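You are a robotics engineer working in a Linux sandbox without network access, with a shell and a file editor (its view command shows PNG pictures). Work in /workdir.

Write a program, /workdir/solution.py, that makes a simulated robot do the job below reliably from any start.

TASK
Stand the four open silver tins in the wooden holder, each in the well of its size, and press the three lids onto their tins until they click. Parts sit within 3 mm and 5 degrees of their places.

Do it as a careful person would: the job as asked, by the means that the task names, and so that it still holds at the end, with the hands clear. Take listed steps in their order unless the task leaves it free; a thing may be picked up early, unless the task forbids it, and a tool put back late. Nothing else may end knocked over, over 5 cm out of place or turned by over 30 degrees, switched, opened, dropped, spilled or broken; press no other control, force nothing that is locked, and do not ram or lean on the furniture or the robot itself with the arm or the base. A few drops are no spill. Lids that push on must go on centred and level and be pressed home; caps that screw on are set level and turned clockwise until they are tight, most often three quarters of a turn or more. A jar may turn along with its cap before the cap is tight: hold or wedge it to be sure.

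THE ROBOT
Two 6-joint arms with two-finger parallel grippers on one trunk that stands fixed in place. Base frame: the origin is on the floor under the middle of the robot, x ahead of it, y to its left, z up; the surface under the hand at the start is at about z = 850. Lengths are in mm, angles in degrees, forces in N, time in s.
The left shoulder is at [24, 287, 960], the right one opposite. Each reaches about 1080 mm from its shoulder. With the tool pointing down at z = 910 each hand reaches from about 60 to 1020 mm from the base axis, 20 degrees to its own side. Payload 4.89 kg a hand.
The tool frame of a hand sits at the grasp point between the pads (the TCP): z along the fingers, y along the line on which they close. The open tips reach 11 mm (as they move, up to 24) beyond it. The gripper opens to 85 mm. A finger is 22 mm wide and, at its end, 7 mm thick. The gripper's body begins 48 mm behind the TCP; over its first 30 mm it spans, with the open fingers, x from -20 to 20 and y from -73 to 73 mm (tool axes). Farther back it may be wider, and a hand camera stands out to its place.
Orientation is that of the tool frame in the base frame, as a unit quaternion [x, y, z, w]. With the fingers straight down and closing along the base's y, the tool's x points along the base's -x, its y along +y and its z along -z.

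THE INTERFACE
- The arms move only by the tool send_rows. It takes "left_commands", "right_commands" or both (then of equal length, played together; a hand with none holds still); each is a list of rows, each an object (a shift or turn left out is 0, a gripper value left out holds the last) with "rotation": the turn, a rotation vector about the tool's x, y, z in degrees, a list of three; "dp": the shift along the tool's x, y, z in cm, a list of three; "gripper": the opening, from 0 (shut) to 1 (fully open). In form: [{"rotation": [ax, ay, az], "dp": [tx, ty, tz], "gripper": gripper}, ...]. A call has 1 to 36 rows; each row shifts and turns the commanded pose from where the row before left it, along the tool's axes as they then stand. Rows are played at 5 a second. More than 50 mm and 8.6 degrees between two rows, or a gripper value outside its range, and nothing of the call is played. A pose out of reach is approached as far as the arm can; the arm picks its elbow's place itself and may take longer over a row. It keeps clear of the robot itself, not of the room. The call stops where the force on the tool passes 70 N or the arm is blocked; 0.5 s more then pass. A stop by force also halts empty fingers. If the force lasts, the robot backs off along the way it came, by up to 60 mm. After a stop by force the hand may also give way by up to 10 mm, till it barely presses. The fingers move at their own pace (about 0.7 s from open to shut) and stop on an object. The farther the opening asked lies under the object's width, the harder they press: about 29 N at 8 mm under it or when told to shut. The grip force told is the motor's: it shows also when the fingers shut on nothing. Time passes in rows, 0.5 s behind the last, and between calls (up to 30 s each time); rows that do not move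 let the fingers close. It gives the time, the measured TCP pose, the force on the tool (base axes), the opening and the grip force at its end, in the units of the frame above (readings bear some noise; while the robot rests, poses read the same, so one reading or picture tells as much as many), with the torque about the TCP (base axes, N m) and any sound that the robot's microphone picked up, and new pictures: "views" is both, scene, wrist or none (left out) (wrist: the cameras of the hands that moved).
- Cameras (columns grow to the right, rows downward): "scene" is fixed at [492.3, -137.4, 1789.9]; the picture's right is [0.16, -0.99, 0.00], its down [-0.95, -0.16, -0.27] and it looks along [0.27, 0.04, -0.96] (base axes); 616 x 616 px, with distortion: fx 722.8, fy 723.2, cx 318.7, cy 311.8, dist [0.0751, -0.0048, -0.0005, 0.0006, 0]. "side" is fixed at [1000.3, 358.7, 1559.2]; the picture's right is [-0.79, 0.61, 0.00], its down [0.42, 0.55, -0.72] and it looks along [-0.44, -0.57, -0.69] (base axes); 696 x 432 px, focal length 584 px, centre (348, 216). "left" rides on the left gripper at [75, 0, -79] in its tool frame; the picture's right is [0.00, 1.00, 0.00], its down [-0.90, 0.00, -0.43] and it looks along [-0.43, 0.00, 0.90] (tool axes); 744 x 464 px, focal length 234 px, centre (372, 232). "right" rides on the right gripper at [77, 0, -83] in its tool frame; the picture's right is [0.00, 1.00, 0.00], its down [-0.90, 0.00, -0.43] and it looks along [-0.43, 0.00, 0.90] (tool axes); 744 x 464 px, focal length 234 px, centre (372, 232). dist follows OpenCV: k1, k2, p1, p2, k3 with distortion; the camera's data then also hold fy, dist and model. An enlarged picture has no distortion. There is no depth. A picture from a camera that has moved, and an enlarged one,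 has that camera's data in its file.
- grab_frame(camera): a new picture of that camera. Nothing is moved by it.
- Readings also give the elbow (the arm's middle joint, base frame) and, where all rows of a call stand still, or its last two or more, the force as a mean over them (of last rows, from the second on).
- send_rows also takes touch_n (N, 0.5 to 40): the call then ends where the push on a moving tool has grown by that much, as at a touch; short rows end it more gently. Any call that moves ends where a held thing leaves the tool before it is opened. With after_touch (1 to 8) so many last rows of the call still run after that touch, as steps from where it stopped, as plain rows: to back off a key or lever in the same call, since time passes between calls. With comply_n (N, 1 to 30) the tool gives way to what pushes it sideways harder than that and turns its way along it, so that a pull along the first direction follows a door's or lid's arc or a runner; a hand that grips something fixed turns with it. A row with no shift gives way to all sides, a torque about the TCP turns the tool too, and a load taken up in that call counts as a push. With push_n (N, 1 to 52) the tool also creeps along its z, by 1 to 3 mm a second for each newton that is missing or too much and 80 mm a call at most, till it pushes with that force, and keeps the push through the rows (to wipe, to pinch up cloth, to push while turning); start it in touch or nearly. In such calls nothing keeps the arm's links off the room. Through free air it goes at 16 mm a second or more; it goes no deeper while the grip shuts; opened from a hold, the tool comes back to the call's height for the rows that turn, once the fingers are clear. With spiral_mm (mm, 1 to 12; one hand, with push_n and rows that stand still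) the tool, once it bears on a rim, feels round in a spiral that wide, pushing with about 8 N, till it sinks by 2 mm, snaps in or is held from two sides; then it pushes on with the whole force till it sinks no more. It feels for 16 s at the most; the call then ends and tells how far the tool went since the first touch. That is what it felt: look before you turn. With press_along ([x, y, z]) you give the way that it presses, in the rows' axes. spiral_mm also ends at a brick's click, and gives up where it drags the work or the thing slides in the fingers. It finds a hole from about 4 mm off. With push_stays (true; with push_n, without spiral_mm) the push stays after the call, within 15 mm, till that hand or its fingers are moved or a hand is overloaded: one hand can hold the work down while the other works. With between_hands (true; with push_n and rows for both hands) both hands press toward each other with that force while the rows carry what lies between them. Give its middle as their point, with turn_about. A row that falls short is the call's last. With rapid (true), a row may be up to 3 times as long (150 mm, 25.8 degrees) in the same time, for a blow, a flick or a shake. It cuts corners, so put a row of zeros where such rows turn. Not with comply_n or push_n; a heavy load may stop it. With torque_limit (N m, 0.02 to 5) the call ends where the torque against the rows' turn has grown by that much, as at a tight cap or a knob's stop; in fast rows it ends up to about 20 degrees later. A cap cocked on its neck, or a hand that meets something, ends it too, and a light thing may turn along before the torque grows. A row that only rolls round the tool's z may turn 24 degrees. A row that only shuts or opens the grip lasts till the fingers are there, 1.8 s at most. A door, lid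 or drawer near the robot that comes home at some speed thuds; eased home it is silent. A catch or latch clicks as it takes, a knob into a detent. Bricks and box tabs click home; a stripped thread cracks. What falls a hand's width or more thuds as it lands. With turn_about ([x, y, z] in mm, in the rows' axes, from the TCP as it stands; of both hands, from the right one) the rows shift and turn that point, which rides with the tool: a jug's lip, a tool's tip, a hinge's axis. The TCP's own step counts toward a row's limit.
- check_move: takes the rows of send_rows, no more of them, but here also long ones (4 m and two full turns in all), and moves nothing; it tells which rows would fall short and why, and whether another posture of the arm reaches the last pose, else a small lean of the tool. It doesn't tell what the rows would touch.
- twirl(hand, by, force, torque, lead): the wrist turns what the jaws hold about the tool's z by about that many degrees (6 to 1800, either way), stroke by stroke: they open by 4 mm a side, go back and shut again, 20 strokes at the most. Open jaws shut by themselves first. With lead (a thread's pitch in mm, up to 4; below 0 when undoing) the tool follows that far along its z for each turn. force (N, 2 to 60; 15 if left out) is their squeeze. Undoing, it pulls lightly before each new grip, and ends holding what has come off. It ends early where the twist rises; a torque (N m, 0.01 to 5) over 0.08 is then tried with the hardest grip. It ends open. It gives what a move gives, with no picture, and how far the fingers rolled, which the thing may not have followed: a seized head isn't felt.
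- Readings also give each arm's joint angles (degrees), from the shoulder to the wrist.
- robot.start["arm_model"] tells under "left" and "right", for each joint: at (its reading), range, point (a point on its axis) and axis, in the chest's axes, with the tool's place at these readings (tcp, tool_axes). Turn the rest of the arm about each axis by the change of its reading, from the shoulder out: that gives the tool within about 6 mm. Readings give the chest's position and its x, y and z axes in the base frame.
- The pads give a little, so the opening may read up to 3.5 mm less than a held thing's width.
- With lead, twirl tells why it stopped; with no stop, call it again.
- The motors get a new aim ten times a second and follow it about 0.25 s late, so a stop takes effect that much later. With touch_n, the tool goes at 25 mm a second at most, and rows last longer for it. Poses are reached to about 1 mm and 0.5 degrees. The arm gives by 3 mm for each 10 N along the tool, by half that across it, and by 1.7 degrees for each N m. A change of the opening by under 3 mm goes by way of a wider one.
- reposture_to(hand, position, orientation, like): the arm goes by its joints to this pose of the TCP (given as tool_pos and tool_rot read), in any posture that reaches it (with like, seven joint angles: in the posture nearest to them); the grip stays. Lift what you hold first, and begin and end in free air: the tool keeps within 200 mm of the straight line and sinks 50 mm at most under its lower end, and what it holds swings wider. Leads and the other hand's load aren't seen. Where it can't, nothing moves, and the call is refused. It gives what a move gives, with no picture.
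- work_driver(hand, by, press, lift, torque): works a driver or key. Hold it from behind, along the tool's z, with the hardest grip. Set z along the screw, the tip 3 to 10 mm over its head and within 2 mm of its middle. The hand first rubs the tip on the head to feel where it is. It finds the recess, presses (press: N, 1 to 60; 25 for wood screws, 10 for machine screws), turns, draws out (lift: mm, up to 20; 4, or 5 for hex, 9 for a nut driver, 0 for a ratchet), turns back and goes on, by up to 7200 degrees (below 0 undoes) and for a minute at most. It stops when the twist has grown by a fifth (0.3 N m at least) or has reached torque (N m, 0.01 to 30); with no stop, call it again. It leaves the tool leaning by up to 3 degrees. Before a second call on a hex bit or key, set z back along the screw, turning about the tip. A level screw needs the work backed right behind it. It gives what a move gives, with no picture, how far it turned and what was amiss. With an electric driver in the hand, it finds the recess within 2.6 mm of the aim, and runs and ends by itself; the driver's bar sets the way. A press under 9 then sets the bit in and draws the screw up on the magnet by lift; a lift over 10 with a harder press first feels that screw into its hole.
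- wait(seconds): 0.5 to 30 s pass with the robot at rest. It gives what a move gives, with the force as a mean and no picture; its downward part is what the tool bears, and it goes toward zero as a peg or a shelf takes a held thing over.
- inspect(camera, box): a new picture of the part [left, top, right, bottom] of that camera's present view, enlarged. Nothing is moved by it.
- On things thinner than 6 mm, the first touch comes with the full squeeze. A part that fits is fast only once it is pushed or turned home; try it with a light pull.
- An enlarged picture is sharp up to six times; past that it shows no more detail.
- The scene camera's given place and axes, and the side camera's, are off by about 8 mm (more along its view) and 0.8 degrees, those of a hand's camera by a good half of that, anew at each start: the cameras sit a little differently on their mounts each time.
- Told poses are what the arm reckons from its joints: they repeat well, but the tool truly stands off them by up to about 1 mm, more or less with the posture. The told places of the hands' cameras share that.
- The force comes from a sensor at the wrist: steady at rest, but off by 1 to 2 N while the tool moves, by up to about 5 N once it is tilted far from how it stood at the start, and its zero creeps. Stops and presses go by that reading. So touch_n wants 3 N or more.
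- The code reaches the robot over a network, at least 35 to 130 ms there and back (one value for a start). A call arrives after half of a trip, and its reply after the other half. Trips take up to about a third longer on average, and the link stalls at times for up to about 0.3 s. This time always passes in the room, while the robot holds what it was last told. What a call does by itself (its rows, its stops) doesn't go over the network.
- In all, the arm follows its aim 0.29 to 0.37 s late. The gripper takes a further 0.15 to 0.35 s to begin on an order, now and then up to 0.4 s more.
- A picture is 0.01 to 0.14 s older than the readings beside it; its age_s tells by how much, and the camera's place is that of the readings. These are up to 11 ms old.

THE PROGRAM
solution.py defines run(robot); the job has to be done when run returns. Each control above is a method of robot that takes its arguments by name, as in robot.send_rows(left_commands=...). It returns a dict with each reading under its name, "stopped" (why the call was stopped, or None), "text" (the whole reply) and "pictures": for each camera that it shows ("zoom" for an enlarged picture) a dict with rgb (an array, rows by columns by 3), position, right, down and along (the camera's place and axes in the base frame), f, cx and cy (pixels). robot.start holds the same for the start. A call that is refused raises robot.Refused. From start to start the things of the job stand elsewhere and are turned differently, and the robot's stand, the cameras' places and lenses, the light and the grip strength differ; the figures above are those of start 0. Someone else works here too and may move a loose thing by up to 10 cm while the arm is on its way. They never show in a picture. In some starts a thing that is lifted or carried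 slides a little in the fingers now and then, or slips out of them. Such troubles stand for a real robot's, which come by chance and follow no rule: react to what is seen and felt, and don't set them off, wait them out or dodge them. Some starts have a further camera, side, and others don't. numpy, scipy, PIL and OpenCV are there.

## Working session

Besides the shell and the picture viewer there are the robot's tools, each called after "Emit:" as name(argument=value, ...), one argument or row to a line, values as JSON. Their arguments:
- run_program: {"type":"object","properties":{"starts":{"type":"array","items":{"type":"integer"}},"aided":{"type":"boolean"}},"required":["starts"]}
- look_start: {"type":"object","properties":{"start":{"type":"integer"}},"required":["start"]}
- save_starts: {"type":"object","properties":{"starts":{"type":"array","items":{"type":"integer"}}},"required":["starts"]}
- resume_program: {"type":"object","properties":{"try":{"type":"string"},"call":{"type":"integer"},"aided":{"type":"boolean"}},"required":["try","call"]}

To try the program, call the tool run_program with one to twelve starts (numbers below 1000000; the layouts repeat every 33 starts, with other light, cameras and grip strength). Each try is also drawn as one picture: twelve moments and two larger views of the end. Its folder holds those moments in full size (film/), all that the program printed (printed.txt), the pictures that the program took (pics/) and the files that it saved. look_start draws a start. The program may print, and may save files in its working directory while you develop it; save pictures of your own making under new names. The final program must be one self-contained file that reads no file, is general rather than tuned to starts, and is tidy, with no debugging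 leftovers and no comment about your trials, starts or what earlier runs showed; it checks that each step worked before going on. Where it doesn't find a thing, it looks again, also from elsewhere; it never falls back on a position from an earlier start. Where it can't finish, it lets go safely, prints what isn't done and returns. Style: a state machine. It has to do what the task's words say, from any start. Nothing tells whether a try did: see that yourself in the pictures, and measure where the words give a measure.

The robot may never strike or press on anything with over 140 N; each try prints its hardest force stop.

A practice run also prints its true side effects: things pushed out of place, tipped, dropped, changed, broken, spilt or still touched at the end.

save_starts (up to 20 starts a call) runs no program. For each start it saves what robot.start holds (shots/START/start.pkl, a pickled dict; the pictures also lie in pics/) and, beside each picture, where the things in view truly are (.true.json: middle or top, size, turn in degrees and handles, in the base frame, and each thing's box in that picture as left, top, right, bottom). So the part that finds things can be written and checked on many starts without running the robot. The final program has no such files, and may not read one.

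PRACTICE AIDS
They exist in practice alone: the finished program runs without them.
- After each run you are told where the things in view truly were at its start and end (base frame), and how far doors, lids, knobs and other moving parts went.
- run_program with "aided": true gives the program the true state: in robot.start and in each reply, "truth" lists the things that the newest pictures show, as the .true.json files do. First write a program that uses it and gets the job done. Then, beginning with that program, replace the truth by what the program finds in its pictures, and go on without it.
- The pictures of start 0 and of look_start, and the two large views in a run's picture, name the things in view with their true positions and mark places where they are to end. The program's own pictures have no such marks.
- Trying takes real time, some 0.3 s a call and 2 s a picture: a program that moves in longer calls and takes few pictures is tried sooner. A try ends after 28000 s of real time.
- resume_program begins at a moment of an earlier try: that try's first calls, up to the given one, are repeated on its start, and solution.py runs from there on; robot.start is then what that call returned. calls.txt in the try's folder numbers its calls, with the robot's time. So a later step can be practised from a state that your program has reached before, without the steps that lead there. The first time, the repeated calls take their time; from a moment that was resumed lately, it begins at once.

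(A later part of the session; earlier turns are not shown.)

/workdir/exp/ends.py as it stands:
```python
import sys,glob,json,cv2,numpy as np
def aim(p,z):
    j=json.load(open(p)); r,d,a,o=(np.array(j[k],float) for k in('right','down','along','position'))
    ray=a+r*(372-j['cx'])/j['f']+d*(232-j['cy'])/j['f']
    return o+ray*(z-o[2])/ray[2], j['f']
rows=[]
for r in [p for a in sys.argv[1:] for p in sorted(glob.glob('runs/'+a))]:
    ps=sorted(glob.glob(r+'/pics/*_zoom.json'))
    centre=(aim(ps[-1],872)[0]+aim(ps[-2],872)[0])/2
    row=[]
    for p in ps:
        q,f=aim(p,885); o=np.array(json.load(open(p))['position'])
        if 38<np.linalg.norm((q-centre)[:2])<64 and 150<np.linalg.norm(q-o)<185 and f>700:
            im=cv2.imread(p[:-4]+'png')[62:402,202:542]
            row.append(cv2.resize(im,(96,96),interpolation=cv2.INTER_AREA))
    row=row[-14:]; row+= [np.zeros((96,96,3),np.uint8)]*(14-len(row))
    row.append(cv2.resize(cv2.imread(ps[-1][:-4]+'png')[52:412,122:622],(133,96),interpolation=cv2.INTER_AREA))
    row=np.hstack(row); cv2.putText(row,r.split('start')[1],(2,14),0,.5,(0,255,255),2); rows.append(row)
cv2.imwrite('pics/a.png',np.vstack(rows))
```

```bash
cd /workdir && cp solution.py exp/final_048.py && rm -rf exp/src_048 && cp -r src exp/src_048 && awk 'length>120' solution.py | wc -l && python3 -m pyflakes solution.py 2>&1 | head
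```

```text
0
python3.13: No module named pyflakes
```

Emit:
run_program(
  starts=[180,181,182,183,184,185,186,187,188,191,207,210],
)

```text
start 180: the program ran to its end; ended at 333 s after 209 calls; force stops 0; side effects: none; picture: runs/048_start180/film.png
truly, at the start (base frame, mm): tiny silver tin middle [752.0, -277.0, 873.0], turned 86.0 degrees; small silver tin middle [920.0, -215.0, 873.0], turned -90.0 degrees; silver disc tin middle [837.0, -228.0, 871.0], turned -90.0 degrees; large silver tin middle [920.0, -363.0, 874.0], turned -6.0 degrees; tiny silver lid middle [730.0, -100.0, 855.0], turned -87.0 degrees; small silver lid middle [819.0, 113.0, 855.0], turned 127.0 degrees; large silver lid middle [756.0, 30.0, 855.0], turned -89.0 degrees; glass bowl middle [799.0, -434.0, 890.0], turned -90.0 degrees; pick-up magnet middle [740.0, 120.0, 872.0], turned -90.0 degrees; small binder clip jaw middle [798.0, -439.0, 874.0], turned to -0.0 degrees (shut 0.0, open 38.0); small binder clip lever middle [802.0, -444.0, 879.0], turned to -0.0 degrees (shut 0.0, open 160.0); small binder clip lever middle [802.0, -444.0, 876.0], turned to -0.0 degrees (shut 0.0, open 160.0); kitchen scale tare button middle [764.0, 195.0, 869.0], slid to -0.0 (shut 0.0, open 2.0); small binder clip jaw middle [819.0, -448.0, 879.0], turned to -0.0 degrees (shut 0.0, open 38.0); small binder clip middle [819.0, -448.0, 877.0], turned 77.0 degrees
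truly, at the end (base frame, mm): tiny silver tin middle [839.0, 30.0, 874.0], turned 106.0 degrees; small silver tin middle [840.0, -42.0, 874.0], turned -80.0 degrees; silver disc tin middle [911.0, 32.0, 873.0], turned -70.0 degrees; large silver tin middle [911.0, -40.0, 876.0], turned 24.0 degrees; tiny silver lid middle [839.0, 30.0, 881.0], turned -107.0 degrees; small silver lid middle [840.0, -42.0, 881.0], turned 157.0 degrees; large silver lid middle [911.0, -40.0, 884.0], turned -79.0 degrees; aa battery middle [737.0, 550.0, 857.0], turned -82.0 degrees; cell tester middle [769.0, 425.0, 862.0], turned -90.0 degrees; glass bowl middle [799.0, -434.0, 890.0], turned -90.0 degrees; small binder clip jaw middle [798.0, -439.0, 874.0], turned to -0.0 degrees (shut 0.0, open 38.0); small binder clip lever middle [802.0, -444.0, 879.0], turned to -0.0 degrees (shut 0.0, open 160.0); small binder clip lever middle [802.0, -444.0, 876.0], turned to -0.0 degrees (shut 0.0, open 160.0); aa battery middle [772.0, 554.0, 857.0], turned -95.0 degrees
truly, parts that move: small binder clip jaw turns from 0 (shut) to 38 (open) degrees: -0 at the start, -0 to -0 on the way, -0 at the end; small binder clip lever turns from 0 (shut) to 160 (open) degrees: -0 at the start, -0 to -0 on the way, -0 at the end; small binder clip lever turns from 0 (shut) to 160 (open) degrees: -0 at the start, -0 to -0 on the way, -0 at the end; kitchen scale tare button slides from 0 (shut) to 2 (open) mm: -0 at the start, -0 to -0 on the way, -0 at the end; small binder clip jaw turns from 0 (shut) to 38 (open) degrees: -0 at the start, -0 to -0 on the way, -0 at the end; small binder clip jaw turns from 0 (shut) to 38 (open) degrees: -0 at the start, -0 to -0 on the way, -0 at the end; cell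 tester test button slides from 0 (shut) to 5 (open) mm: -0 at the start, -0 to -0 on the way, -0 at the end; small binder clip lever turns from 0 (shut) to 160 (open) degrees: -0 at the start, -0 to -0 on the way, -0 at the end
All four tins stand in their wells, and the lids are on.

start 181: the program ran to its end; ended at 350 s after 214 calls; force stops 0; side effects: none; picture: runs/048_start181/film.png
truly, at the start (base frame, mm): tiny silver tin middle [732.0, -174.0, 873.0], turned 62.0 degrees; small silver tin middle [867.0, -74.0, 873.0], turned -94.0 degrees; silver disc tin middle [768.0, -60.0, 871.0], turned 67.0 degrees; large silver tin middle [826.0, -171.0, 874.0], turned -94.0 degrees; tiny silver lid middle [740.0, 45.0, 855.0], turned -90.0 degrees; small silver lid middle [751.0, 94.0, 855.0], turned 175.0 degrees; large silver lid middle [736.0, 184.0, 855.0], turned -98.0 degrees; pick-up magnet middle [740.0, 270.0, 872.0], turned -90.0 degrees; kitchen scale tare button middle [764.0, 345.0, 869.0], slid to -0.0 (shut 0.0, open 2.0); glass bowl middle [732.0, -284.0, 890.0], turned -94.0 degrees; small binder clip lever middle [735.0, -294.0, 879.0], turned to -0.0 degrees (shut 0.0, open 160.0); small binder clip jaw middle [731.0, -289.0, 874.0], turned to -0.0 degrees (shut 0.0, open 38.0); small binder clip middle [731.0, -289.0, 872.0], turned -113.0 degrees; small binder clip lever middle [735.0, -294.0, 876.0], turned to -0.0 degrees (shut 0.0, open 160.0); small binder clip jaw middle [751.0, -299.0, 879.0], turned to -0.0 degrees (shut 0.0, open 38.0); small binder clip middle [751.0, -299.0, 877.0], turned 73.0 degrees
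truly, at the end (base frame, mm): tiny silver tin middle [840.0, 180.0, 874.0], turned 112.0 degrees; small silver tin middle [840.0, 108.0, 874.0], turned -73.0 degrees; silver disc tin middle [912.0, 181.0, 873.0], turned 87.0 degrees; large silver tin middle [913.0, 108.0, 876.0], turned -94.0 degrees; tiny silver lid middle [840.0, 180.0, 881.0], turned -50.0 degrees; small silver lid middle [840.0, 108.0, 881.0], turned 135.0 degrees; large silver lid middle [913.0, 108.0, 884.0], turned -68.0 degrees; glass bowl middle [732.0, -284.0, 890.0], turned -94.0 degrees; small binder clip lever middle [735.0, -294.0, 879.0], turned to -0.0 degrees (shut 0.0, open 160.0); small binder clip lever middle [735.0, -294.0, 876.0], turned to -0.0 degrees (shut 0.0, open 160.0); small binder clip jaw middle [731.0, -289.0, 874.0], turned to -0.0 degrees (shut 0.0, open 38.0); small binder clip middle [731.0, -289.0, 872.0], turned -113.0 degrees; small binder clip jaw middle [751.0, -299.0, 879.0], turned to -0.0 degrees (shut 0.0, open 38.0); small binder clip middle [751.0, -299.0, 877.0], turned 73.0 degrees; kitchen scale tare button middle [764.0, 345.0, 869.0], slid to -0.0 (shut 0.0, open 2.0); pick-up magnet middle [740.0, 270.0, 872.0], turned -90.0 degrees
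truly, parts that move: kitchen scale tare button slides from 0 (shut) to 2 (open) mm: -0 at the start, -0 to -0 on the way, -0 at the end; small binder clip lever turns from 0 (shut) to 160 (open) degrees: -0 at the start, -0 to -0 on the way, -0 at the end; small binder clip jaw turns from 0 (shut) to 38 (open) degrees: -0 at the start, -0 to -0 on the way, -0 at the end; small binder clip lever turns from 0 (shut) to 160 (open) degrees: -0 at the start, -0 to -0 on the way, -0 at the end; small binder clip jaw turns from 0 (shut) to 38 (open) degrees: -0 at the start, -0 to -0 on the way, -0 at the end; small binder clip jaw turns from 0 (shut) to 38 (open) degrees: -0 at the start, -0 to -0 on the way, -0 at the end; small binder clip lever turns from 0 (shut) to 160 (open) degrees: -0 at the start, -0 to -0 on the way, -0 at the end; blue binder clip jaw turns from 0 (shut) to 38 (open) degrees: -0 at the start, -0 to -0 on the way, -0 at the end
All four tins stand in their wells, and the lids are on.

start 182: the program ran to its end; ended at 386 s after 235 calls; force stops 0; side effects: none; picture: runs/048_start182/film.png
truly, at the start (base frame, mm): tiny silver tin middle [674.0, -142.0, 863.0], turned -85.0 degrees; small silver tin middle [852.0, -18.0, 873.0], turned 83.0 degrees; silver disc tin middle [787.0, -28.0, 871.0], turned -90.0 degrees; large silver tin middle [835.0, -115.0, 874.0], turned -90.0 degrees; tiny silver lid middle [687.0, 100.0, 855.0], turned -109.0 degrees; small silver lid middle [700.0, 164.0, 855.0], turned -151.0 degrees; large silver lid middle [689.0, 245.0, 855.0], turned -124.0 degrees; pick-up magnet middle [690.0, 320.0, 872.0], turned -90.0 degrees; kitchen scale tare button middle [714.0, 395.0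, 869.0], slid to -0.0 (shut 0.0, open 2.0); glass bowl middle [749.0, -234.0, 890.0], turned -90.0 degrees; small binder clip jaw middle [748.0, -239.0, 874.0], turned to -0.0 degrees (shut 0.0, open 38.0); small binder clip lever middle [752.0, -244.0, 879.0], turned to -0.0 degrees (shut 0.0, open 160.0); small binder clip middle [748.0, -238.0, 872.0], turned -109.0 degrees; small binder clip lever middle [752.0, -243.0, 876.0], turned to -0.0 degrees (shut 0.0, open 160.0)
truly, at the end (base frame, mm): tiny silver tin middle [790.0, 231.0, 874.0], turned -82.0 degrees; small silver tin middle [790.0, 159.0, 874.0], turned 93.0 degrees; silver disc tin middle [860.0, 231.0, 873.0], turned -70.0 degrees; large silver tin middle [862.0, 159.0, 876.0], turned -90.0 degrees; tiny silver lid middle [790.0, 231.0, 881.0], turned -89.0 degrees; small silver lid middle [790.0, 159.0, 881.0], turned -170.0 degrees; large silver lid middle [862.0, 159.0, 884.0], turned -173.0 degrees; pick-up magnet middle [690.0, 320.0, 872.0], turned -90.0 degrees; kitchen scale tare button middle [714.0, 395.0, 869.0], slid to -0.0 (shut 0.0, open 2.0); foam screen wiper middle [730.0, -570.0, 865.0]; cell tester test button middle [740.0, 594.0, 876.0], slid to -0.0 (shut 0.0, open 5.0); cell tester middle [719.0, 625.0, 862.0], turned -90.0 degrees; glass bowl middle [749.0, -234.0, 890.0], turned -90.0 degrees; small binder clip lever middle [752.0, -244.0, 879.0], turned to -0.0 degrees (shut 0.0, open 160.0); small binder clip lever middle [752.0, -243.0, 876.0], turned to -0.0 degrees (shut 0.0, open 160.0); small binder clip jaw middle [748.0, -239.0, 874.0], turned to -0.0 degrees (shut 0.0, open 38.0)
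truly, parts that move: kitchen scale tare button slides from 0 (shut) to 2 (open) mm: -0 at the start, -0 to -0 on the way, -0 at the end; small binder clip jaw turns from 0 (shut) to 38 (open) degrees: -0 at the start, -0 to -0 on the way, -0 at the end; small binder clip lever turns from 0 (shut) to 160 (open) degrees: -0 at the start, -0 to -0 on the way, -0 at the end; small binder clip lever turns from 0 (shut) to 160 (open) degrees: -0 at the start, -0 to -0 on the way, -0 at the end; small binder clip jaw turns from 0 (shut) to 38 (open) degrees: -0 at the start, -0 to -0 on the way, -0 at the end; small binder clip jaw turns from 0 (shut) to 38 (open) degrees: -0 at the start, -0 to -0 on the way, -0 at the end; cell tester test button slides from 0 (shut) to 5 (open) mm: -0 at the start, -0 to -0 on the way, -0 at the end; bend of the ribbon cable turns from -80 (shut) to 80 (open) degrees: 0 at the start, 0 to 0 on the way, 0 at the end
All four tins stand in their wells, and the lids are on.

start 183: the program ran to its end; ended at 352 s after 215 calls; force stops 0; side effects: none; picture: runs/048_start183/film.png
truly, at the start (base frame, mm): tiny silver tin middle [653.0, -48.0, 873.0], turned -87.0 degrees; small silver tin middle [820.0, -15.0, 873.0], turned -90.0 degrees; silver disc tin middle [765.0, -38.0, 871.0], turned -166.0 degrees; large silver tin middle [785.0, -115.0, 874.0], turned -90.0 degrees; tiny silver lid middle [632.0, 96.0, 855.0], turned -90.0 degrees; small silver lid middle [645.0, 151.0, 855.0], turned -89.0 degrees; large silver lid middle [646.0, 244.0, 855.0], turned -103.0 degrees; pick-up magnet middle [640.0, 320.0, 872.0], turned -90.0 degrees; glass bowl middle [699.0, -234.0, 890.0], turned -90.0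 degrees; small binder clip lever middle [702.0, -244.0, 879.0], turned to -0.0 degrees (shut 0.0, open 160.0); small binder clip jaw middle [698.0, -239.0, 874.0], turned to -0.0 degrees (shut 0.0, open 38.0); small binder clip lever middle [702.0, -243.0, 876.0], turned to -0.0 degrees (shut 0.0, open 160.0); kitchen scale tare button middle [664.0, 395.0, 869.0], slid to -0.0 (shut 0.0, open 2.0); small binder clip middle [698.0, -238.0, 872.0], turned -109.0 degrees; small binder clip jaw middle [719.0, -247.0, 879.0], turned to -0.0 degrees (shut 0.0, open 38.0); small binder clip middle [719.0, -247.0, 877.0], turned 77.0 degrees
truly, at the end (base frame, mm): tiny silver tin middle [741.0, 233.0, 874.0], turned -66.0 degrees; small silver tin middle [740.0, 162.0, 874.0], turned -80.0 degrees; silver disc tin middle [811.0, 233.0, 873.0], turned -147.0 degrees; large silver tin middle [812.0, 161.0, 876.0], turned -100.0 degrees; tiny silver lid middle [741.0, 233.0, 881.0], turned -40.0 degrees; small silver lid middle [740.0, 162.0, 881.0], turned -89.0 degrees; large silver lid middle [812.0, 161.0, 884.0], turned -93.0 degrees; pick-up magnet middle [640.0, 320.0, 872.0], turned -90.0 degrees; kitchen scale tare button middle [664.0, 395.0, 869.0], slid to -0.0 (shut 0.0, open 2.0); foam screen wiper middle [680.0, -570.0, 865.0]; cell tester test button middle [690.0, 594.0, 876.0], slid to -0.0 (shut 0.0, open 5.0); cell tester spring contact middle [636.0, 655.0, 869.0], slid to -0.0 (shut 0.0, open 1.0); cell tester middle [669.0, 625.0, 862.0], turned -90.0 degrees; usb stick middle [650.0, -650.0, 854.0], turned -65.0 degrees; glass bowl middle [699.0, -234.0, 890.0], turned -90.0 degrees; small binder clip lever middle [702.0, -244.0, 879.0], turned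 to -0.0 degrees (shut 0.0, open 160.0)
truly, parts that move: small binder clip lever turns from 0 (shut) to 160 (open) degrees: -0 at the start, -0 to -0 on the way, -0 at the end; small binder clip jaw turns from 0 (shut) to 38 (open) degrees: -0 at the start, -0 to -0 on the way, -0 at the end; small binder clip lever turns from 0 (shut) to 160 (open) degrees: -0 at the start, -0 to -0 on the way, -0 at the end; kitchen scale tare button slides from 0 (shut) to 2 (open) mm: -0 at the start, -0 to -0 on the way, -0 at the end; small binder clip jaw turns from 0 (shut) to 38 (open) degrees: -0 at the start, -0 to -0 on the way, -0 at the end; cell tester test button slides from 0 (shut) to 5 (open) mm: -0 at the start, -0 to -0 on the way, -0 at the end; cell tester spring contact slides from 0 (shut) to 1 (open) mm: -0 at the start, -0 to -0 on the way, -0 at the end; small binder clip lever turns from 0 (shut) to 160 (open) degrees: -0 at the start, -0 to -0 on the way, -0 at the end
All four tins stand in their wells, and the lids are on.

start 184: the program ran to its end; ended at 411 s after 240 calls; force stops 0; side effects: none; picture: runs/048_start184/film.png
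truly, at the start (base frame, mm): tiny silver tin middle [669.0, -65.0, 863.0], turned -89.0 degrees; small silver tin middle [867.0, -19.0, 873.0], turned -93.0 degrees; silver disc tin middle [783.0, -28.0, 871.0], turned -93.0 degrees; large silver tin middle [849.0, -146.0, 874.0], turned 146.0 degrees; tiny silver lid middle [690.0, 95.0, 855.0], turned -90.0 degrees; small silver lid middle [692.0, 147.0, 855.0], turned 172.0 degrees; large silver lid middle [676.0, 240.0, 855.0], turned 106.0 degrees; glass bowl middle [736.0, -232.0, 890.0], turned -93.0 degrees; small binder clip lever middle [739.0, -242.0, 879.0], turned to -0.0 degrees (shut 0.0, open 160.0); small binder clip jaw middle [735.0, -237.0, 874.0], turned to -0.0 degrees (shut 0.0, open 38.0); small binder clip middle [734.0, -237.0, 872.0], turned -112.0 degrees; small binder clip jaw middle [755.0, -247.0, 879.0], turned to -0.0 degrees (shut 0.0, open 38.0); tied cable bundle middle [857.0, -332.0, 861.0], turned -90.0 degrees; plywood base board middle [862.0, -99.0, 856.0], turned -88.0 degrees; pick-up magnet middle [690.0, 320.0, 872.0], turned -90.0 degrees; kitchen scale tare button middle [714.0, 395.0, 869.0], slid to -0.0 (shut 0.0, open 2.0)
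truly, at the end (base frame, mm): tiny silver tin middle [790.0, 231.0, 874.0], turned -36.0 degrees; small silver tin middle [790.0, 159.0, 874.0], turned -83.0 degrees; silver disc tin middle [861.0, 232.0, 873.0], turned -73.0 degrees; large silver tin middle [862.0, 159.0, 876.0], turned 146.0 degrees; tiny silver lid middle [790.0, 231.0, 881.0], turned -71.0 degrees; small silver lid middle [790.0, 159.0, 881.0], turned -139.0 degrees; large silver lid middle [862.0, 159.0, 884.0], turned 66.0 degrees; pick-up magnet middle [690.0, 320.0, 872.0], turned -90.0 degrees; kitchen scale tare button middle [714.0, 395.0, 869.0], slid to -0.0 (shut 0.0, open 2.0); foam screen wiper middle [730.0, -570.0, 865.0]; cell tester test button middle [740.0, 594.0, 876.0], slid to -0.0 (shut 0.0, open 5.0); glass bowl middle [736.0, -232.0, 890.0], turned -93.0 degrees; small binder clip lever middle [739.0, -242.0, 879.0], turned to -0.0 degrees (shut 0.0, open 160.0); cell tester middle [719.0, 625.0, 862.0], turned -90.0 degrees; usb stick middle [700.0, -650.0, 854.0], turned -65.0 degrees; small binder clip jaw middle [735.0, -237.0, 874.0], turned to -0.0 degrees (shut 0.0, open 38.0)
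truly, parts that move: small binder clip lever turns from 0 (shut) to 160 (open) degrees: -0 at the start, -0 to -0 on the way, -0 at the end; small binder clip jaw turns from 0 (shut) to 38 (open) degrees: -0 at the start, -0 to -0 on the way, -0 at the end; small binder clip jaw turns from 0 (shut) to 38 (open) degrees: -0 at the start, -0 to -0 on the way, -0 at the end; kitchen scale tare button slides from 0 (shut) to 2 (open) mm: -0 at the start, -0 to -0 on the way, -0 at the end; small binder clip jaw turns from 0 (shut) to 38 (open) degrees: -0 at the start, -0 to -0 on the way, -0 at the end; cell tester test button slides from 0 (shut) to 5 (open) mm: -0 at the start, -0 to -0 on the way, -0 at the end; bend of the ribbon cable turns from -80 (shut) to 80 (open) degrees: 0 at the start, 0 to 0 on the way, 0 at the end; bend of the ribbon cable turns from -80 (shut) to 80 (open) degrees: 0 at the start, 0 to 0 on the way, 0 at the end
All four tins stand in their wells, and the lids are on.

start 185: the program ran to its end; ended at 351 s after 213 calls; force stops 0; side effects: none; picture: runs/048_start185/film.png
truly, at the start (base frame, mm): tiny silver tin middle [749.0, -204.0, 873.0], turned 163.0 degrees; small silver tin middle [908.0, -141.0, 873.0], turned -28.0 degrees; silver disc tin middle [826.0, -126.0, 871.0], turned -91.0 degrees; large silver tin middle [894.0, -219.0, 874.0], turned -143.0 degrees; tiny silver lid middle [732.0, -4.0, 855.0], turned -87.0 degrees; small silver lid middle [732.0, 62.0, 855.0], turned -162.0 degrees; large silver lid middle [755.0, 147.0, 855.0], turned -85.0 degrees; pick-up magnet middle [740.0, 220.0, 872.0], turned -90.0 degrees; kitchen scale tare button middle [764.0, 295.0, 869.0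], slid to -0.0 (shut 0.0, open 2.0); kitchen scale middle [850.0, 350.0, 859.0], turned -90.0 degrees; cell tester test button middle [790.0, 494.0, 876.0], slid to -0.0 (shut 0.0, open 5.0)
truly, at the end (base frame, mm): tiny silver tin middle [840.0, 131.0, 874.0], turned -177.0 degrees; small silver tin middle [840.0, 58.0, 874.0], turned -17.0 degrees; silver disc tin middle [912.0, 131.0, 873.0], turned -68.0 degrees; large silver tin middle [911.0, 59.0, 876.0], turned -122.0 degrees; tiny silver lid middle [840.0, 131.0, 881.0], turned -67.0 degrees; small silver lid middle [840.0, 58.0, 881.0], turned -172.0 degrees; large silver lid middle [911.0, 59.0, 884.0], turned -65.0 degrees; glass bowl middle [784.0, -331.0, 890.0], turned -91.0 degrees; cell tester middle [769.0, 525.0, 862.0], turned -90.0 degrees; kitchen scale tare button middle [764.0, 295.0, 869.0], slid to -0.0 (shut 0.0, open 2.0); small binder clip lever middle [787.0, -341.0, 879.0], turned to -0.0 degrees (shut 0.0, open 160.0); small binder clip jaw middle [783.0, -336.0, 874.0], turned to -0.0 degrees (shut 0.0, open 38.0); small binder clip middle [782.0, -336.0, 872.0], turned -110.0 degrees; small binder clip lever middle [787.0, -341.0, 876.0], turned to -0.0 degrees (shut 0.0, open 160.0); pick-up magnet middle [740.0, 220.0, 872.0], turned -90.0 degrees
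truly, parts that move: kitchen scale tare button slides from 0 (shut) to 2 (open) mm: -0 at the start, -0 to -0 on the way, -0 at the end; cell tester test button slides from 0 (shut) to 5 (open) mm: -0 at the start, -0 to -0 on the way, -0 at the end; small binder clip jaw turns from 0 (shut) to 38 (open) degrees: -0 at the start, -0 to -0 on the way, -0 at the end; small binder clip lever turns from 0 (shut) to 160 (open) degrees: -0 at the start, -0 to -0 on the way, -0 at the end; small binder clip lever turns from 0 (shut) to 160 (open) degrees: -0 at the start, -0 to -0 on the way, -0 at the end; small binder clip jaw turns from 0 (shut) to 38 (open) degrees: -0 at the start, -0 to -0 on the way, -0 at the end; small binder clip jaw turns from 0 (shut) to 38 (open) degrees: -0 at the start, -0 to -0 on the way, -0 at the end; small binder clip lever turns from 0 (shut) to 160 (open) degrees: -0 at the start, -0 to -0 on the way, -0 at the end
All four tins stand in their wells, and the lids are on.

start 186: the program ran to its end; ended at 341 s after 209 calls; force stops 0; side effects: none; picture: runs/048_start186/film.png
truly, at the start (base frame, mm): tiny silver tin middle [740.0, -37.0, 873.0], turned 55.0 degrees; small silver tin middle [882.0, -57.0, 873.0], turned -95.0 degrees; silver disc tin middle [802.0, -30.0, 871.0], turned -78.0 degrees; large silver tin middle [839.0, -154.0, 874.0], turned -95.0 degrees; tiny silver lid middle [740.0, 45.0, 855.0], turned -90.0 degrees; small silver lid middle [757.0, 119.0, 855.0], turned -8.0 degrees; large silver lid middle [752.0, 194.0, 855.0], turned -79.0 degrees; pick-up magnet middle [740.0, 270.0, 872.0], turned -90.0 degrees; kitchen scale tare button middle [764.0, 345.0, 869.0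], slid to -0.0 (shut 0.0, open 2.0); glass bowl middle [743.0, -265.0, 890.0], turned -95.0 degrees; small binder clip lever middle [746.0, -275.0, 879.0], turned to -0.0 degrees (shut 0.0, open 160.0); small binder clip jaw middle [742.0, -270.0, 874.0], turned to -0.0 degrees (shut 0.0, open 38.0); small binder clip middle [742.0, -270.0, 872.0], turned -114.0 degrees; small binder clip lever middle [746.0, -275.0, 876.0], turned to -0.0 degrees (shut 0.0, open 160.0); small binder clip jaw middle [762.0, -280.0, 879.0], turned to -0.0 degrees (shut 0.0, open 38.0); small binder clip middle [762.0, -280.0, 877.0], turned 72.0 degrees
truly, at the end (base frame, mm): tiny silver tin middle [840.0, 181.0, 874.0], turned 75.0 degrees; small silver tin middle [840.0, 108.0, 874.0], turned -85.0 degrees; silver disc tin middle [910.0, 180.0, 873.0], turned -68.0 degrees; large silver tin middle [912.0, 109.0, 876.0], turned -94.0 degrees; tiny silver lid middle [840.0, 181.0, 881.0], turned -30.0 degrees; small silver lid middle [840.0, 108.0, 881.0], turned -9.0 degrees; large silver lid middle [912.0, 109.0, 884.0], turned -60.0 degrees; glass bowl middle [743.0, -265.0, 890.0], turned -95.0 degrees; kitchen scale tare button middle [764.0, 345.0, 869.0], slid to -0.0 (shut 0.0, open 2.0); small binder clip lever middle [746.0, -275.0, 879.0], turned to -0.0 degrees (shut 0.0, open 160.0); pick-up magnet middle [740.0, 270.0, 872.0], turned -90.0 degrees; small binder clip lever middle [746.0, -275.0, 876.0], turned to -0.0 degrees (shut 0.0, open 160.0); small binder clip jaw middle [742.0, -270.0, 874.0], turned to -0.0 degrees (shut 0.0, open 38.0); small binder clip middle [742.0, -270.0, 872.0], turned -114.0 degrees; small binder clip jaw middle [762.0, -280.0,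 879.0], turned to -0.0 degrees (shut 0.0, open 38.0); small binder clip middle [762.0, -280.0, 877.0], turned 72.0 degrees
truly, parts that move: kitchen scale tare button slides from 0 (shut) to 2 (open) mm: -0 at the start, -0 to -0 on the way, -0 at the end; small binder clip lever turns from 0 (shut) to 160 (open) degrees: -0 at the start, -0 to -0 on the way, -0 at the end; small binder clip jaw turns from 0 (shut) to 38 (open) degrees: -0 at the start, -0 to -0 on the way, -0 at the end; small binder clip lever turns from 0 (shut) to 160 (open) degrees: -0 at the start, -0 to -0 on the way, -0 at the end; small binder clip jaw turns from 0 (shut) to 38 (open) degrees: -0 at the start, -0 to -0 on the way, -0 at the end; cell tester test button slides from 0 (shut) to 5 (open) mm: -0 at the start, -0 to -0 on the way, -0 at the end; small binder clip lever turns from 0 (shut) to 160 (open) degrees: -0 at the start, -0 to -0 on the way, -0 at the end; blue binder clip jaw turns from 0 (shut) to 38 (open) degrees: -0 at the start, -0 to -0 on the way, -0 at the end
All four tins stand in their wells, and the lids are on.

start 187: the program ran to its end; ended at 387 s after 231 calls; force stops 0; side effects: none; picture: runs/048_start187/film.png
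truly, at the start (base frame, mm): tiny silver tin middle [757.0, -220.0, 873.0], turned 1.0 degrees; small silver tin middle [857.0, -163.0, 873.0], turned -92.0 degrees; silver disc tin middle [774.0, -174.0, 871.0], turned -92.0 degrees; large silver tin middle [819.0, -262.0, 874.0], turned -92.0 degrees; tiny silver lid middle [684.0, -51.0, 855.0], turned -78.0 degrees; small silver lid middle [670.0, 39.0, 855.0], turned 80.0 degrees; large silver lid middle [695.0, 105.0, 855.0], turned -90.0 degrees; pick-up magnet middle [690.0, 170.0, 872.0], turned -90.0 degrees; kitchen scale tare button middle [714.0, 245.0, 869.0], slid to -0.0 (shut 0.0, open 2.0); glass bowl middle [729.0, -378.0, 890.0], turned -92.0 degrees; small binder clip lever middle [732.0, -388.0, 879.0], turned to -0.0 degrees (shut 0.0, open 160.0); small binder clip jaw middle [728.0, -383.0, 874.0], turned to -0.0 degrees (shut 0.0, open 38.0); small binder clip jaw middle [748.0, -392.0, 879.0], turned to -0.0 degrees (shut 0.0, open 38.0); kitchen scale middle [800.0, 300.0, 859.0], turned -90.0 degrees
truly, at the end (base frame, mm): tiny silver tin middle [790.0, 80.0, 874.0], turned -6.0 degrees; small silver tin middle [790.0, 8.0, 874.0], turned -84.0 degrees; silver disc tin middle [861.0, 81.0, 873.0], turned -66.0 degrees; large silver tin middle [862.0, 9.0, 876.0], turned -52.0 degrees; tiny silver lid middle [790.0, 80.0, 881.0], turned -48.0 degrees; small silver lid middle [790.0, 8.0, 881.0], turned 79.0 degrees; large silver lid middle [862.0, 9.0, 884.0], turned -100.0 degrees; cell tester spring contact middle [686.0, 505.0, 869.0], slid to -0.0 (shut 0.0, open 1.0); glass bowl middle [729.0, -378.0, 890.0], turned -92.0 degrees; small binder clip lever middle [732.0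, -388.0, 879.0], turned to -0.0 degrees (shut 0.0, open 160.0); small binder clip jaw middle [728.0, -383.0, 874.0], turned to -0.0 degrees (shut 0.0, open 38.0); cell tester middle [719.0, 475.0, 862.0], turned -90.0 degrees; cell tester test button middle [740.0, 444.0, 876.0], slid to -0.0 (shut 0.0, open 5.0); small binder clip jaw middle [748.0, -392.0, 879.0], turned to -0.0 degrees (shut 0.0, open 38.0); aa battery middle [687.0, 600.0, 857.0], turned -82.0 degrees; kitchen scale tare button middle [714.0, 245.0, 869.0], slid to -0.0 (shut 0.0, open 2.0)
truly, parts that move: kitchen scale tare button slides from 0 (shut) to 2 (open) mm: -0 at the start, -0 to -0 on the way, -0 at the end; small binder clip lever turns from 0 (shut) to 160 (open) degrees: -0 at the start, -0 to -0 on the way, -0 at the end; small binder clip jaw turns from 0 (shut) to 38 (open) degrees: -0 at the start, -0 to -0 on the way, -0 at the end; small binder clip jaw turns from 0 (shut) to 38 (open) degrees: -0 at the start, -0 to -0 on the way, -0 at the end; cell tester spring contact slides from 0 (shut) to 1 (open) mm: -0 at the start, -0 to -0 on the way, -0 at the end; cell tester test button slides from 0 (shut) to 5 (open) mm: -0 at the start, -0 to -0 on the way, -0 at the end; small binder clip jaw turns from 0 (shut) to 38 (open) degrees: -0 at the start, -0 to -0 on the way, -0 at the end; bend of the ribbon cable turns from -80 (shut) to 80 (open) degrees: 0 at the start, 0 to 0 on the way, 0 at the end
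seat (medium tin): it slipped out of the fingers
All four tins stand in their wells, and the lids are on.

start 188: the program ran to its end; ended at 354 s after 214 calls; force stops 0; side effects: none; picture: runs/048_start188/film.png
truly, at the start (base frame, mm): tiny silver tin middle [742.0, -218.0, 873.0], turned -120.0 degrees; small silver tin middle [870.0, -115.0, 873.0], turned -90.0 degrees; silver disc tin middle [756.0, -141.0, 871.0], turned 53.0 degrees; large silver tin middle [858.0, -256.0, 874.0], turned -11.0 degrees; tiny silver lid middle [690.0, -5.0, 855.0], turned -90.0 degrees; small silver lid middle [705.0, 58.0, 855.0], turned -129.0 degrees; large silver lid middle [681.0, 135.0, 855.0], turned -105.0 degrees; pick-up magnet middle [690.0, 220.0, 872.0], turned -90.0 degrees; kitchen scale tare button middle [714.0, 295.0, 869.0], slid to -0.0 (shut 0.0, open 2.0); glass bowl middle [749.0, -334.0, 890.0], turned -90.0 degrees; small binder clip lever middle [752.0, -344.0, 879.0], turned to -0.0 degrees (shut 0.0, open 160.0); small binder clip jaw middle [748.0, -339.0, 874.0], turned to -0.0 degrees (shut 0.0, open 38.0); small binder clip middle [748.0, -339.0, 872.0], turned -109.0 degrees; small binder clip jaw middle [769.0, -348.0, 879.0], turned to -0.0 degrees (shut 0.0, open 38.0); wooden disc holder middle [825.0, 95.0, 861.0], turned -90.0 degrees; kitchen scale middle [800.0, 350.0, 859.0], turned -90.0 degrees
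truly, at the end (base frame, mm): tiny silver tin middle [790.0, 130.0, 874.0], turned -100.0 degrees; small silver tin middle [790.0, 60.0, 874.0], turned -81.0 degrees; silver disc tin middle [861.0, 130.0, 873.0], turned 73.0 degrees; large silver tin middle [862.0, 59.0, 876.0], turned 39.0 degrees; tiny silver lid middle [790.0, 130.0, 881.0], turned -80.0 degrees; small silver lid middle [790.0, 60.0, 881.0], turned -129.0 degrees; large silver lid middle [862.0, 59.0, 884.0], turned -145.0 degrees; cell tester test button middle [740.0, 494.0, 876.0], slid to -0.0 (shut 0.0, open 5.0); cell tester middle [719.0, 525.0, 862.0], turned -90.0 degrees; kitchen scale tare button middle [714.0, 295.0, 869.0], slid to -0.0 (shut 0.0, open 2.0); glass bowl middle [749.0, -334.0, 890.0], turned -90.0 degrees; small binder clip lever middle [752.0, -344.0, 879.0], turned to -0.0 degrees (shut 0.0, open 160.0); small binder clip jaw middle [748.0, -339.0, 874.0], turned to -0.0 degrees (shut 0.0, open 38.0); small binder clip middle [748.0, -339.0, 872.0], turned -109.0 degrees; pick-up magnet middle [690.0, 220.0, 872.0], turned -90.0 degrees; aa battery middle [687.0, 650.0, 857.0], turned -82.0 degrees
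truly, parts that move: kitchen scale tare button slides from 0 (shut) to 2 (open) mm: -0 at the start, -0 to -0 on the way, -0 at the end; small binder clip lever turns from 0 (shut) to 160 (open) degrees: -0 at the start, -0 to -0 on the way, -0 at the end; small binder clip jaw turns from 0 (shut) to 38 (open) degrees: -0 at the start, -0 to -0 on the way, -0 at the end; small binder clip jaw turns from 0 (shut) to 38 (open) degrees: -0 at the start, -0 to -0 on the way, -0 at the end; cell tester test button slides from 0 (shut) to 5 (open) mm: -0 at the start, -0 to -0 on the way, -0 at the end; small binder clip jaw turns from 0 (shut) to 38 (open) degrees: -0 at the start, -0 to -0 on the way, -0 at the end; bend of the ribbon cable turns from -80 (shut) to 80 (open) degrees: 0 at the start, 0 to 0 on the way, 0 at the end; small binder clip lever turns from 0 (shut) to 160 (open) degrees: -0 at the start, -0 to -0 on the way, -0 at the end
All four tins stand in their wells, and the lids are on.

start 191: the program ran to its end; ended at 390 s after 236 calls; force stops 0; side effects: none; picture: runs/048_start191/film.png
truly, at the start (base frame, mm): tiny silver tin middle [670.0, -250.0, 863.0], turned 90.0 degrees; small silver tin middle [886.0, -183.0, 873.0], turned -98.0 degrees; silver disc tin middle [761.0, -159.0, 871.0], turned 43.0 degrees; large silver tin middle [855.0, -292.0, 874.0], turned -117.0 degrees; tiny silver lid middle [682.0, -38.0, 855.0], turned 69.0 degrees; small silver lid middle [677.0, 22.0, 855.0], turned -43.0 degrees; large silver lid middle [698.0, 107.0, 855.0], turned -94.0 degrees; pick-up magnet middle [690.0, 170.0, 872.0], turned -90.0 degrees; kitchen scale tare button middle [714.0, 245.0, 869.0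], slid to -0.0 (shut 0.0, open 2.0); glass bowl middle [749.0, -384.0, 890.0], turned -90.0 degrees; small binder clip jaw middle [748.0, -389.0, 874.0], turned to -0.0 degrees (shut 0.0, open 38.0); small binder clip lever middle [752.0, -394.0, 879.0], turned to -0.0 degrees (shut 0.0, open 160.0); small binder clip middle [748.0, -389.0, 872.0], turned -109.0 degrees; small binder clip lever middle [752.0, -394.0, 876.0], turned to -0.0 degrees (shut 0.0, open 160.0); small binder clip jaw middle [769.0, -398.0, 879.0], turned to -0.0 degrees (shut 0.0, open 38.0); kitchen scale middle [800.0, 300.0, 859.0], turned -90.0 degrees
truly, at the end (base frame, mm): tiny silver tin middle [790.0, 82.0, 874.0], turned -175.0 degrees; small silver tin middle [790.0, 9.0, 874.0], turned -87.0 degrees; silver disc tin middle [862.0, 81.0, 873.0], turned 64.0 degrees; large silver tin middle [862.0, 8.0, 876.0], turned -77.0 degrees; tiny silver lid middle [790.0, 82.0, 881.0], turned 79.0 degrees; small silver lid middle [790.0, 9.0, 881.0], turned -33.0 degrees; large silver lid middle [862.0, 8.0, 884.0], turned -94.0 degrees; cell tester spring contact middle [686.0, 505.0, 869.0], slid to -0.0 (shut 0.0, open 1.0); cell tester middle [719.0, 475.0, 862.0], turned -90.0 degrees; cell tester test button middle [740.0, 444.0, 876.0], slid to -0.0 (shut 0.0, open 5.0); glass bowl middle [749.0, -384.0, 890.0], turned -90.0 degrees; aa battery middle [687.0, 600.0, 857.0], turned -82.0 degrees; small binder clip jaw middle [748.0, -389.0, 874.0], turned to -0.0 degrees (shut 0.0, open 38.0); small binder clip lever middle [752.0, -394.0, 879.0], turned to -0.0 degrees (shut 0.0, open 160.0); small binder clip middle [748.0, -389.0, 872.0], turned -109.0 degrees; small binder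 clip lever middle [752.0, -394.0, 876.0], turned to -0.0 degrees (shut 0.0, open 160.0)
truly, parts that move: kitchen scale tare button slides from 0 (shut) to 2 (open) mm: -0 at the start, -0 to -0 on the way, -0 at the end; small binder clip jaw turns from 0 (shut) to 38 (open) degrees: -0 at the start, -0 to -0 on the way, -0 at the end; small binder clip lever turns from 0 (shut) to 160 (open) degrees: -0 at the start, -0 to -0 on the way, -0 at the end; small binder clip lever turns from 0 (shut) to 160 (open) degrees: -0 at the start, -0 to -0 on the way, -0 at the end; small binder clip jaw turns from 0 (shut) to 38 (open) degrees: -0 at the start, -0 to -0 on the way, -0 at the end; cell tester spring contact slides from 0 (shut) to 1 (open) mm: -0 at the start, -0 to -0 on the way, -0 at the end; cell tester test button slides from 0 (shut) to 5 (open) mm: -0 at the start, -0 to -0 on the way, -0 at the end; small binder clip jaw turns from 0 (shut) to 38 (open) degrees: -0 at the start, -0 to -0 on the way, -0 at the end
All four tins stand in their wells, and the lids are on.

start 207: the program ran to its end; ended at 422 s after 238 calls; force stops 0; side effects: none; picture: runs/048_start207/film.png
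truly, at the start (base frame, mm): tiny silver tin middle [725.0, -258.0, 863.0], turned 94.0 degrees; small silver tin middle [930.0, -137.0, 873.0], turned 78.0 degrees; silver disc tin middle [842.0, -157.0, 871.0], turned 93.0 degrees; large silver tin middle [901.0, -246.0, 874.0], turned -108.0 degrees; tiny silver lid middle [717.0, -61.0, 855.0], turned -95.0 degrees; small silver lid middle [759.0, 8.0, 855.0], turned -104.0 degrees; large silver lid middle [727.0, 104.0, 855.0], turned -82.0 degrees; pick-up magnet middle [740.0, 170.0, 872.0], turned -90.0 degrees; kitchen scale tare button middle [764.0, 245.0, 869.0], slid to -0.0 (shut 0.0, open 2.0); glass bowl middle [799.0, -384.0, 890.0], turned -90.0 degrees; kitchen scale middle [850.0, 300.0, 859.0], turned -90.0 degrees; small binder clip jaw middle [798.0, -389.0, 874.0], turned to -0.0 degrees (shut 0.0, open 38.0); small binder clip lever middle [802.0, -394.0, 879.0], turned to -0.0 degrees (shut 0.0, open 160.0); small binder clip middle [798.0, -389.0, 872.0], turned -109.0 degrees; wooden disc holder middle [875.0, 45.0, 861.0], turned -90.0 degrees; small binder clip jaw middle [819.0, -398.0, 879.0], turned to -0.0 degrees (shut 0.0, open 38.0)
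truly, at the end (base frame, mm): tiny silver tin middle [840.0, 81.0, 874.0], turned 88.0 degrees; small silver tin middle [840.0, 9.0, 874.0], turned 89.0 degrees; silver disc tin middle [912.0, 81.0, 873.0], turned 114.0 degrees; large silver tin middle [912.0, 8.0, 876.0], turned -77.0 degrees; tiny silver lid middle [840.0, 81.0, 881.0], turned -95.0 degrees; small silver lid middle [840.0, 9.0, 881.0], turned -74.0 degrees; large silver lid middle [912.0, 8.0, 884.0], turned -92.0 degrees; cell tester spring contact middle [736.0, 505.0, 869.0], slid to -0.0 (shut 0.0, open 1.0); cell tester middle [769.0, 475.0, 862.0], turned -90.0 degrees; cell tester test button middle [790.0, 444.0, 876.0], slid to -0.0 (shut 0.0, open 5.0); aa battery middle [737.0, 600.0, 857.0], turned -82.0 degrees; glass bowl middle [799.0, -384.0, 890.0], turned -90.0 degrees; small binder clip jaw middle [798.0, -389.0, 874.0], turned to -0.0 degrees (shut 0.0, open 38.0); small binder clip lever middle [802.0, -394.0, 879.0], turned to -0.0 degrees (shut 0.0, open 160.0); small binder clip middle [798.0, -389.0, 872.0], turned -109.0 degrees
truly, parts that move: kitchen scale tare button slides from 0 (shut) to 2 (open) mm: -0 at the start, -0 to -0 on the way, -0 at the end; small binder clip jaw turns from 0 (shut) to 38 (open) degrees: -0 at the start, -0 to -0 on the way, -0 at the end; small binder clip lever turns from 0 (shut) to 160 (open) degrees: -0 at the start, -0 to -0 on the way, -0 at the end; small binder clip jaw turns from 0 (shut) to 38 (open) degrees: -0 at the start, -0 to -0 on the way, -0 at the end; small binder clip jaw turns from 0 (shut) to 38 (open) degrees: -0 at the start, -0 to -0 on the way, -0 at the end; cell tester test button slides from 0 (shut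) to 5 (open) mm: -0 at the start, -0 to -0 on the way, -0 at the end; cell tester spring contact slides from 0 (shut) to 1 (open) mm: -0 at the start, -0 to -0 on the way, -0 at the end; bend of the ribbon cable turns from -80 (shut) to 80 (open) degrees: 0 at the start, 0 to 0 on the way, 0 at the end
All four tins stand in their wells, and the lids are on.

start 210: the program ran to its end; ended at 389 s after 236 calls; force stops 0; side effects: none; picture: runs/048_start210/film.png
truly, at the start (base frame, mm): tiny silver tin middle [712.0, -324.0, 863.0], turned -89.0 degrees; small silver tin middle [927.0, -219.0, 873.0], turned 33.0 degrees; silver disc tin middle [825.0, -190.0, 871.0], turned -90.0 degrees; large silver tin middle [892.0, -298.0, 874.0], turned -46.0 degrees; tiny silver lid middle [740.0, -105.0, 855.0], turned -90.0 degrees; small silver lid middle [726.0, -46.0, 855.0], turned 147.0 degrees; large silver lid middle [756.0, 37.0, 855.0], turned -88.0 degrees; pick-up magnet middle [740.0, 120.0, 872.0], turned -90.0 degrees; kitchen scale tare button middle [764.0, 195.0, 869.0], slid to -0.0 (shut 0.0, open 2.0); glass bowl middle [779.0, -424.0, 890.0], turned -93.0 degrees
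truly, at the end (base frame, mm): tiny silver tin middle [840.0, 31.0, 874.0], turned -79.0 degrees; small silver tin middle [840.0, -41.0, 874.0], turned 53.0 degrees; silver disc tin middle [911.0, 32.0, 873.0], turned -80.0 degrees; large silver tin middle [912.0, -41.0, 876.0], turned -32.0 degrees; tiny silver lid middle [840.0, 31.0, 881.0], turned -80.0 degrees; small silver lid middle [840.0, -41.0, 881.0], turned 117.0 degrees; large silver lid middle [912.0, -41.0, 884.0], turned -48.0 degrees; aa battery middle [737.0, 550.0, 857.0], turned -82.0 degrees; glass bowl middle [779.0, -424.0, 890.0], turned -93.0 degrees; cell tester middle [769.0, 425.0, 862.0], turned -90.0 degrees; small binder clip jaw middle [778.0, -429.0, 874.0], turned to -0.0 degrees (shut 0.0, open 38.0); small binder clip middle [778.0, -428.0, 872.0], turned -112.0 degrees; small binder clip lever middle [782.0, -434.0, 879.0], turned to -0.0 degrees (shut 0.0, open 160.0); small binder clip lever middle [782.0, -434.0, 876.0], turned to -0.0 degrees (shut 0.0, open 160.0); small binder clip jaw middle [798.0, -438.0, 879.0], turned to -0.0 degrees (shut 0.0, open 38.0); small binder clip middle [798.0, -438.0, 877.0], turned 74.0 degrees
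truly, parts that move: kitchen scale tare button slides from 0 (shut) to 2 (open) mm: -0 at the start, -0 to -0 on the way, -0 at the end; small binder clip jaw turns from 0 (shut) to 38 (open) degrees: -0 at the start, -0 to -0 on the way, -0 at the end; small binder clip lever turns from 0 (shut) to 160 (open) degrees: -0 at the start, -0 to -0 on the way, -0 at the end; small binder clip lever turns from 0 (shut) to 160 (open) degrees: -0 at the start, -0 to -0 on the way, -0 at the end; small binder clip jaw turns from 0 (shut) to 38 (open) degrees: -0 at the start, -0 to -0 on the way, -0 at the end; cell tester spring contact slides from 0 (shut) to 1 (open) mm: -0 at the start, -0 to -0 on the way, -0 at the end; cell tester test button slides from 0 (shut) to 5 (open) mm: -0 at the start, -0 to -0 on the way, -0 at the end; small binder clip jaw turns from 0 (shut) to 38 (open) degrees: -0 at the start, -0 to -0 on the way, -0 at the end
All four tins stand in their wells, and the lids are on.
```

```bash
cd /workdir; python3 exp/ends.py '048_*' && cmp solution.py exp/final_048.py && cmp solution.py runs/048_start187/solution.py && echo "solution.py is the tried file"; grep -n -E "open\(|truth|pickle|imwrite|start ?[0-9]|TODO|debug" solution.py
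```

```text
solution.py is the tried file
```

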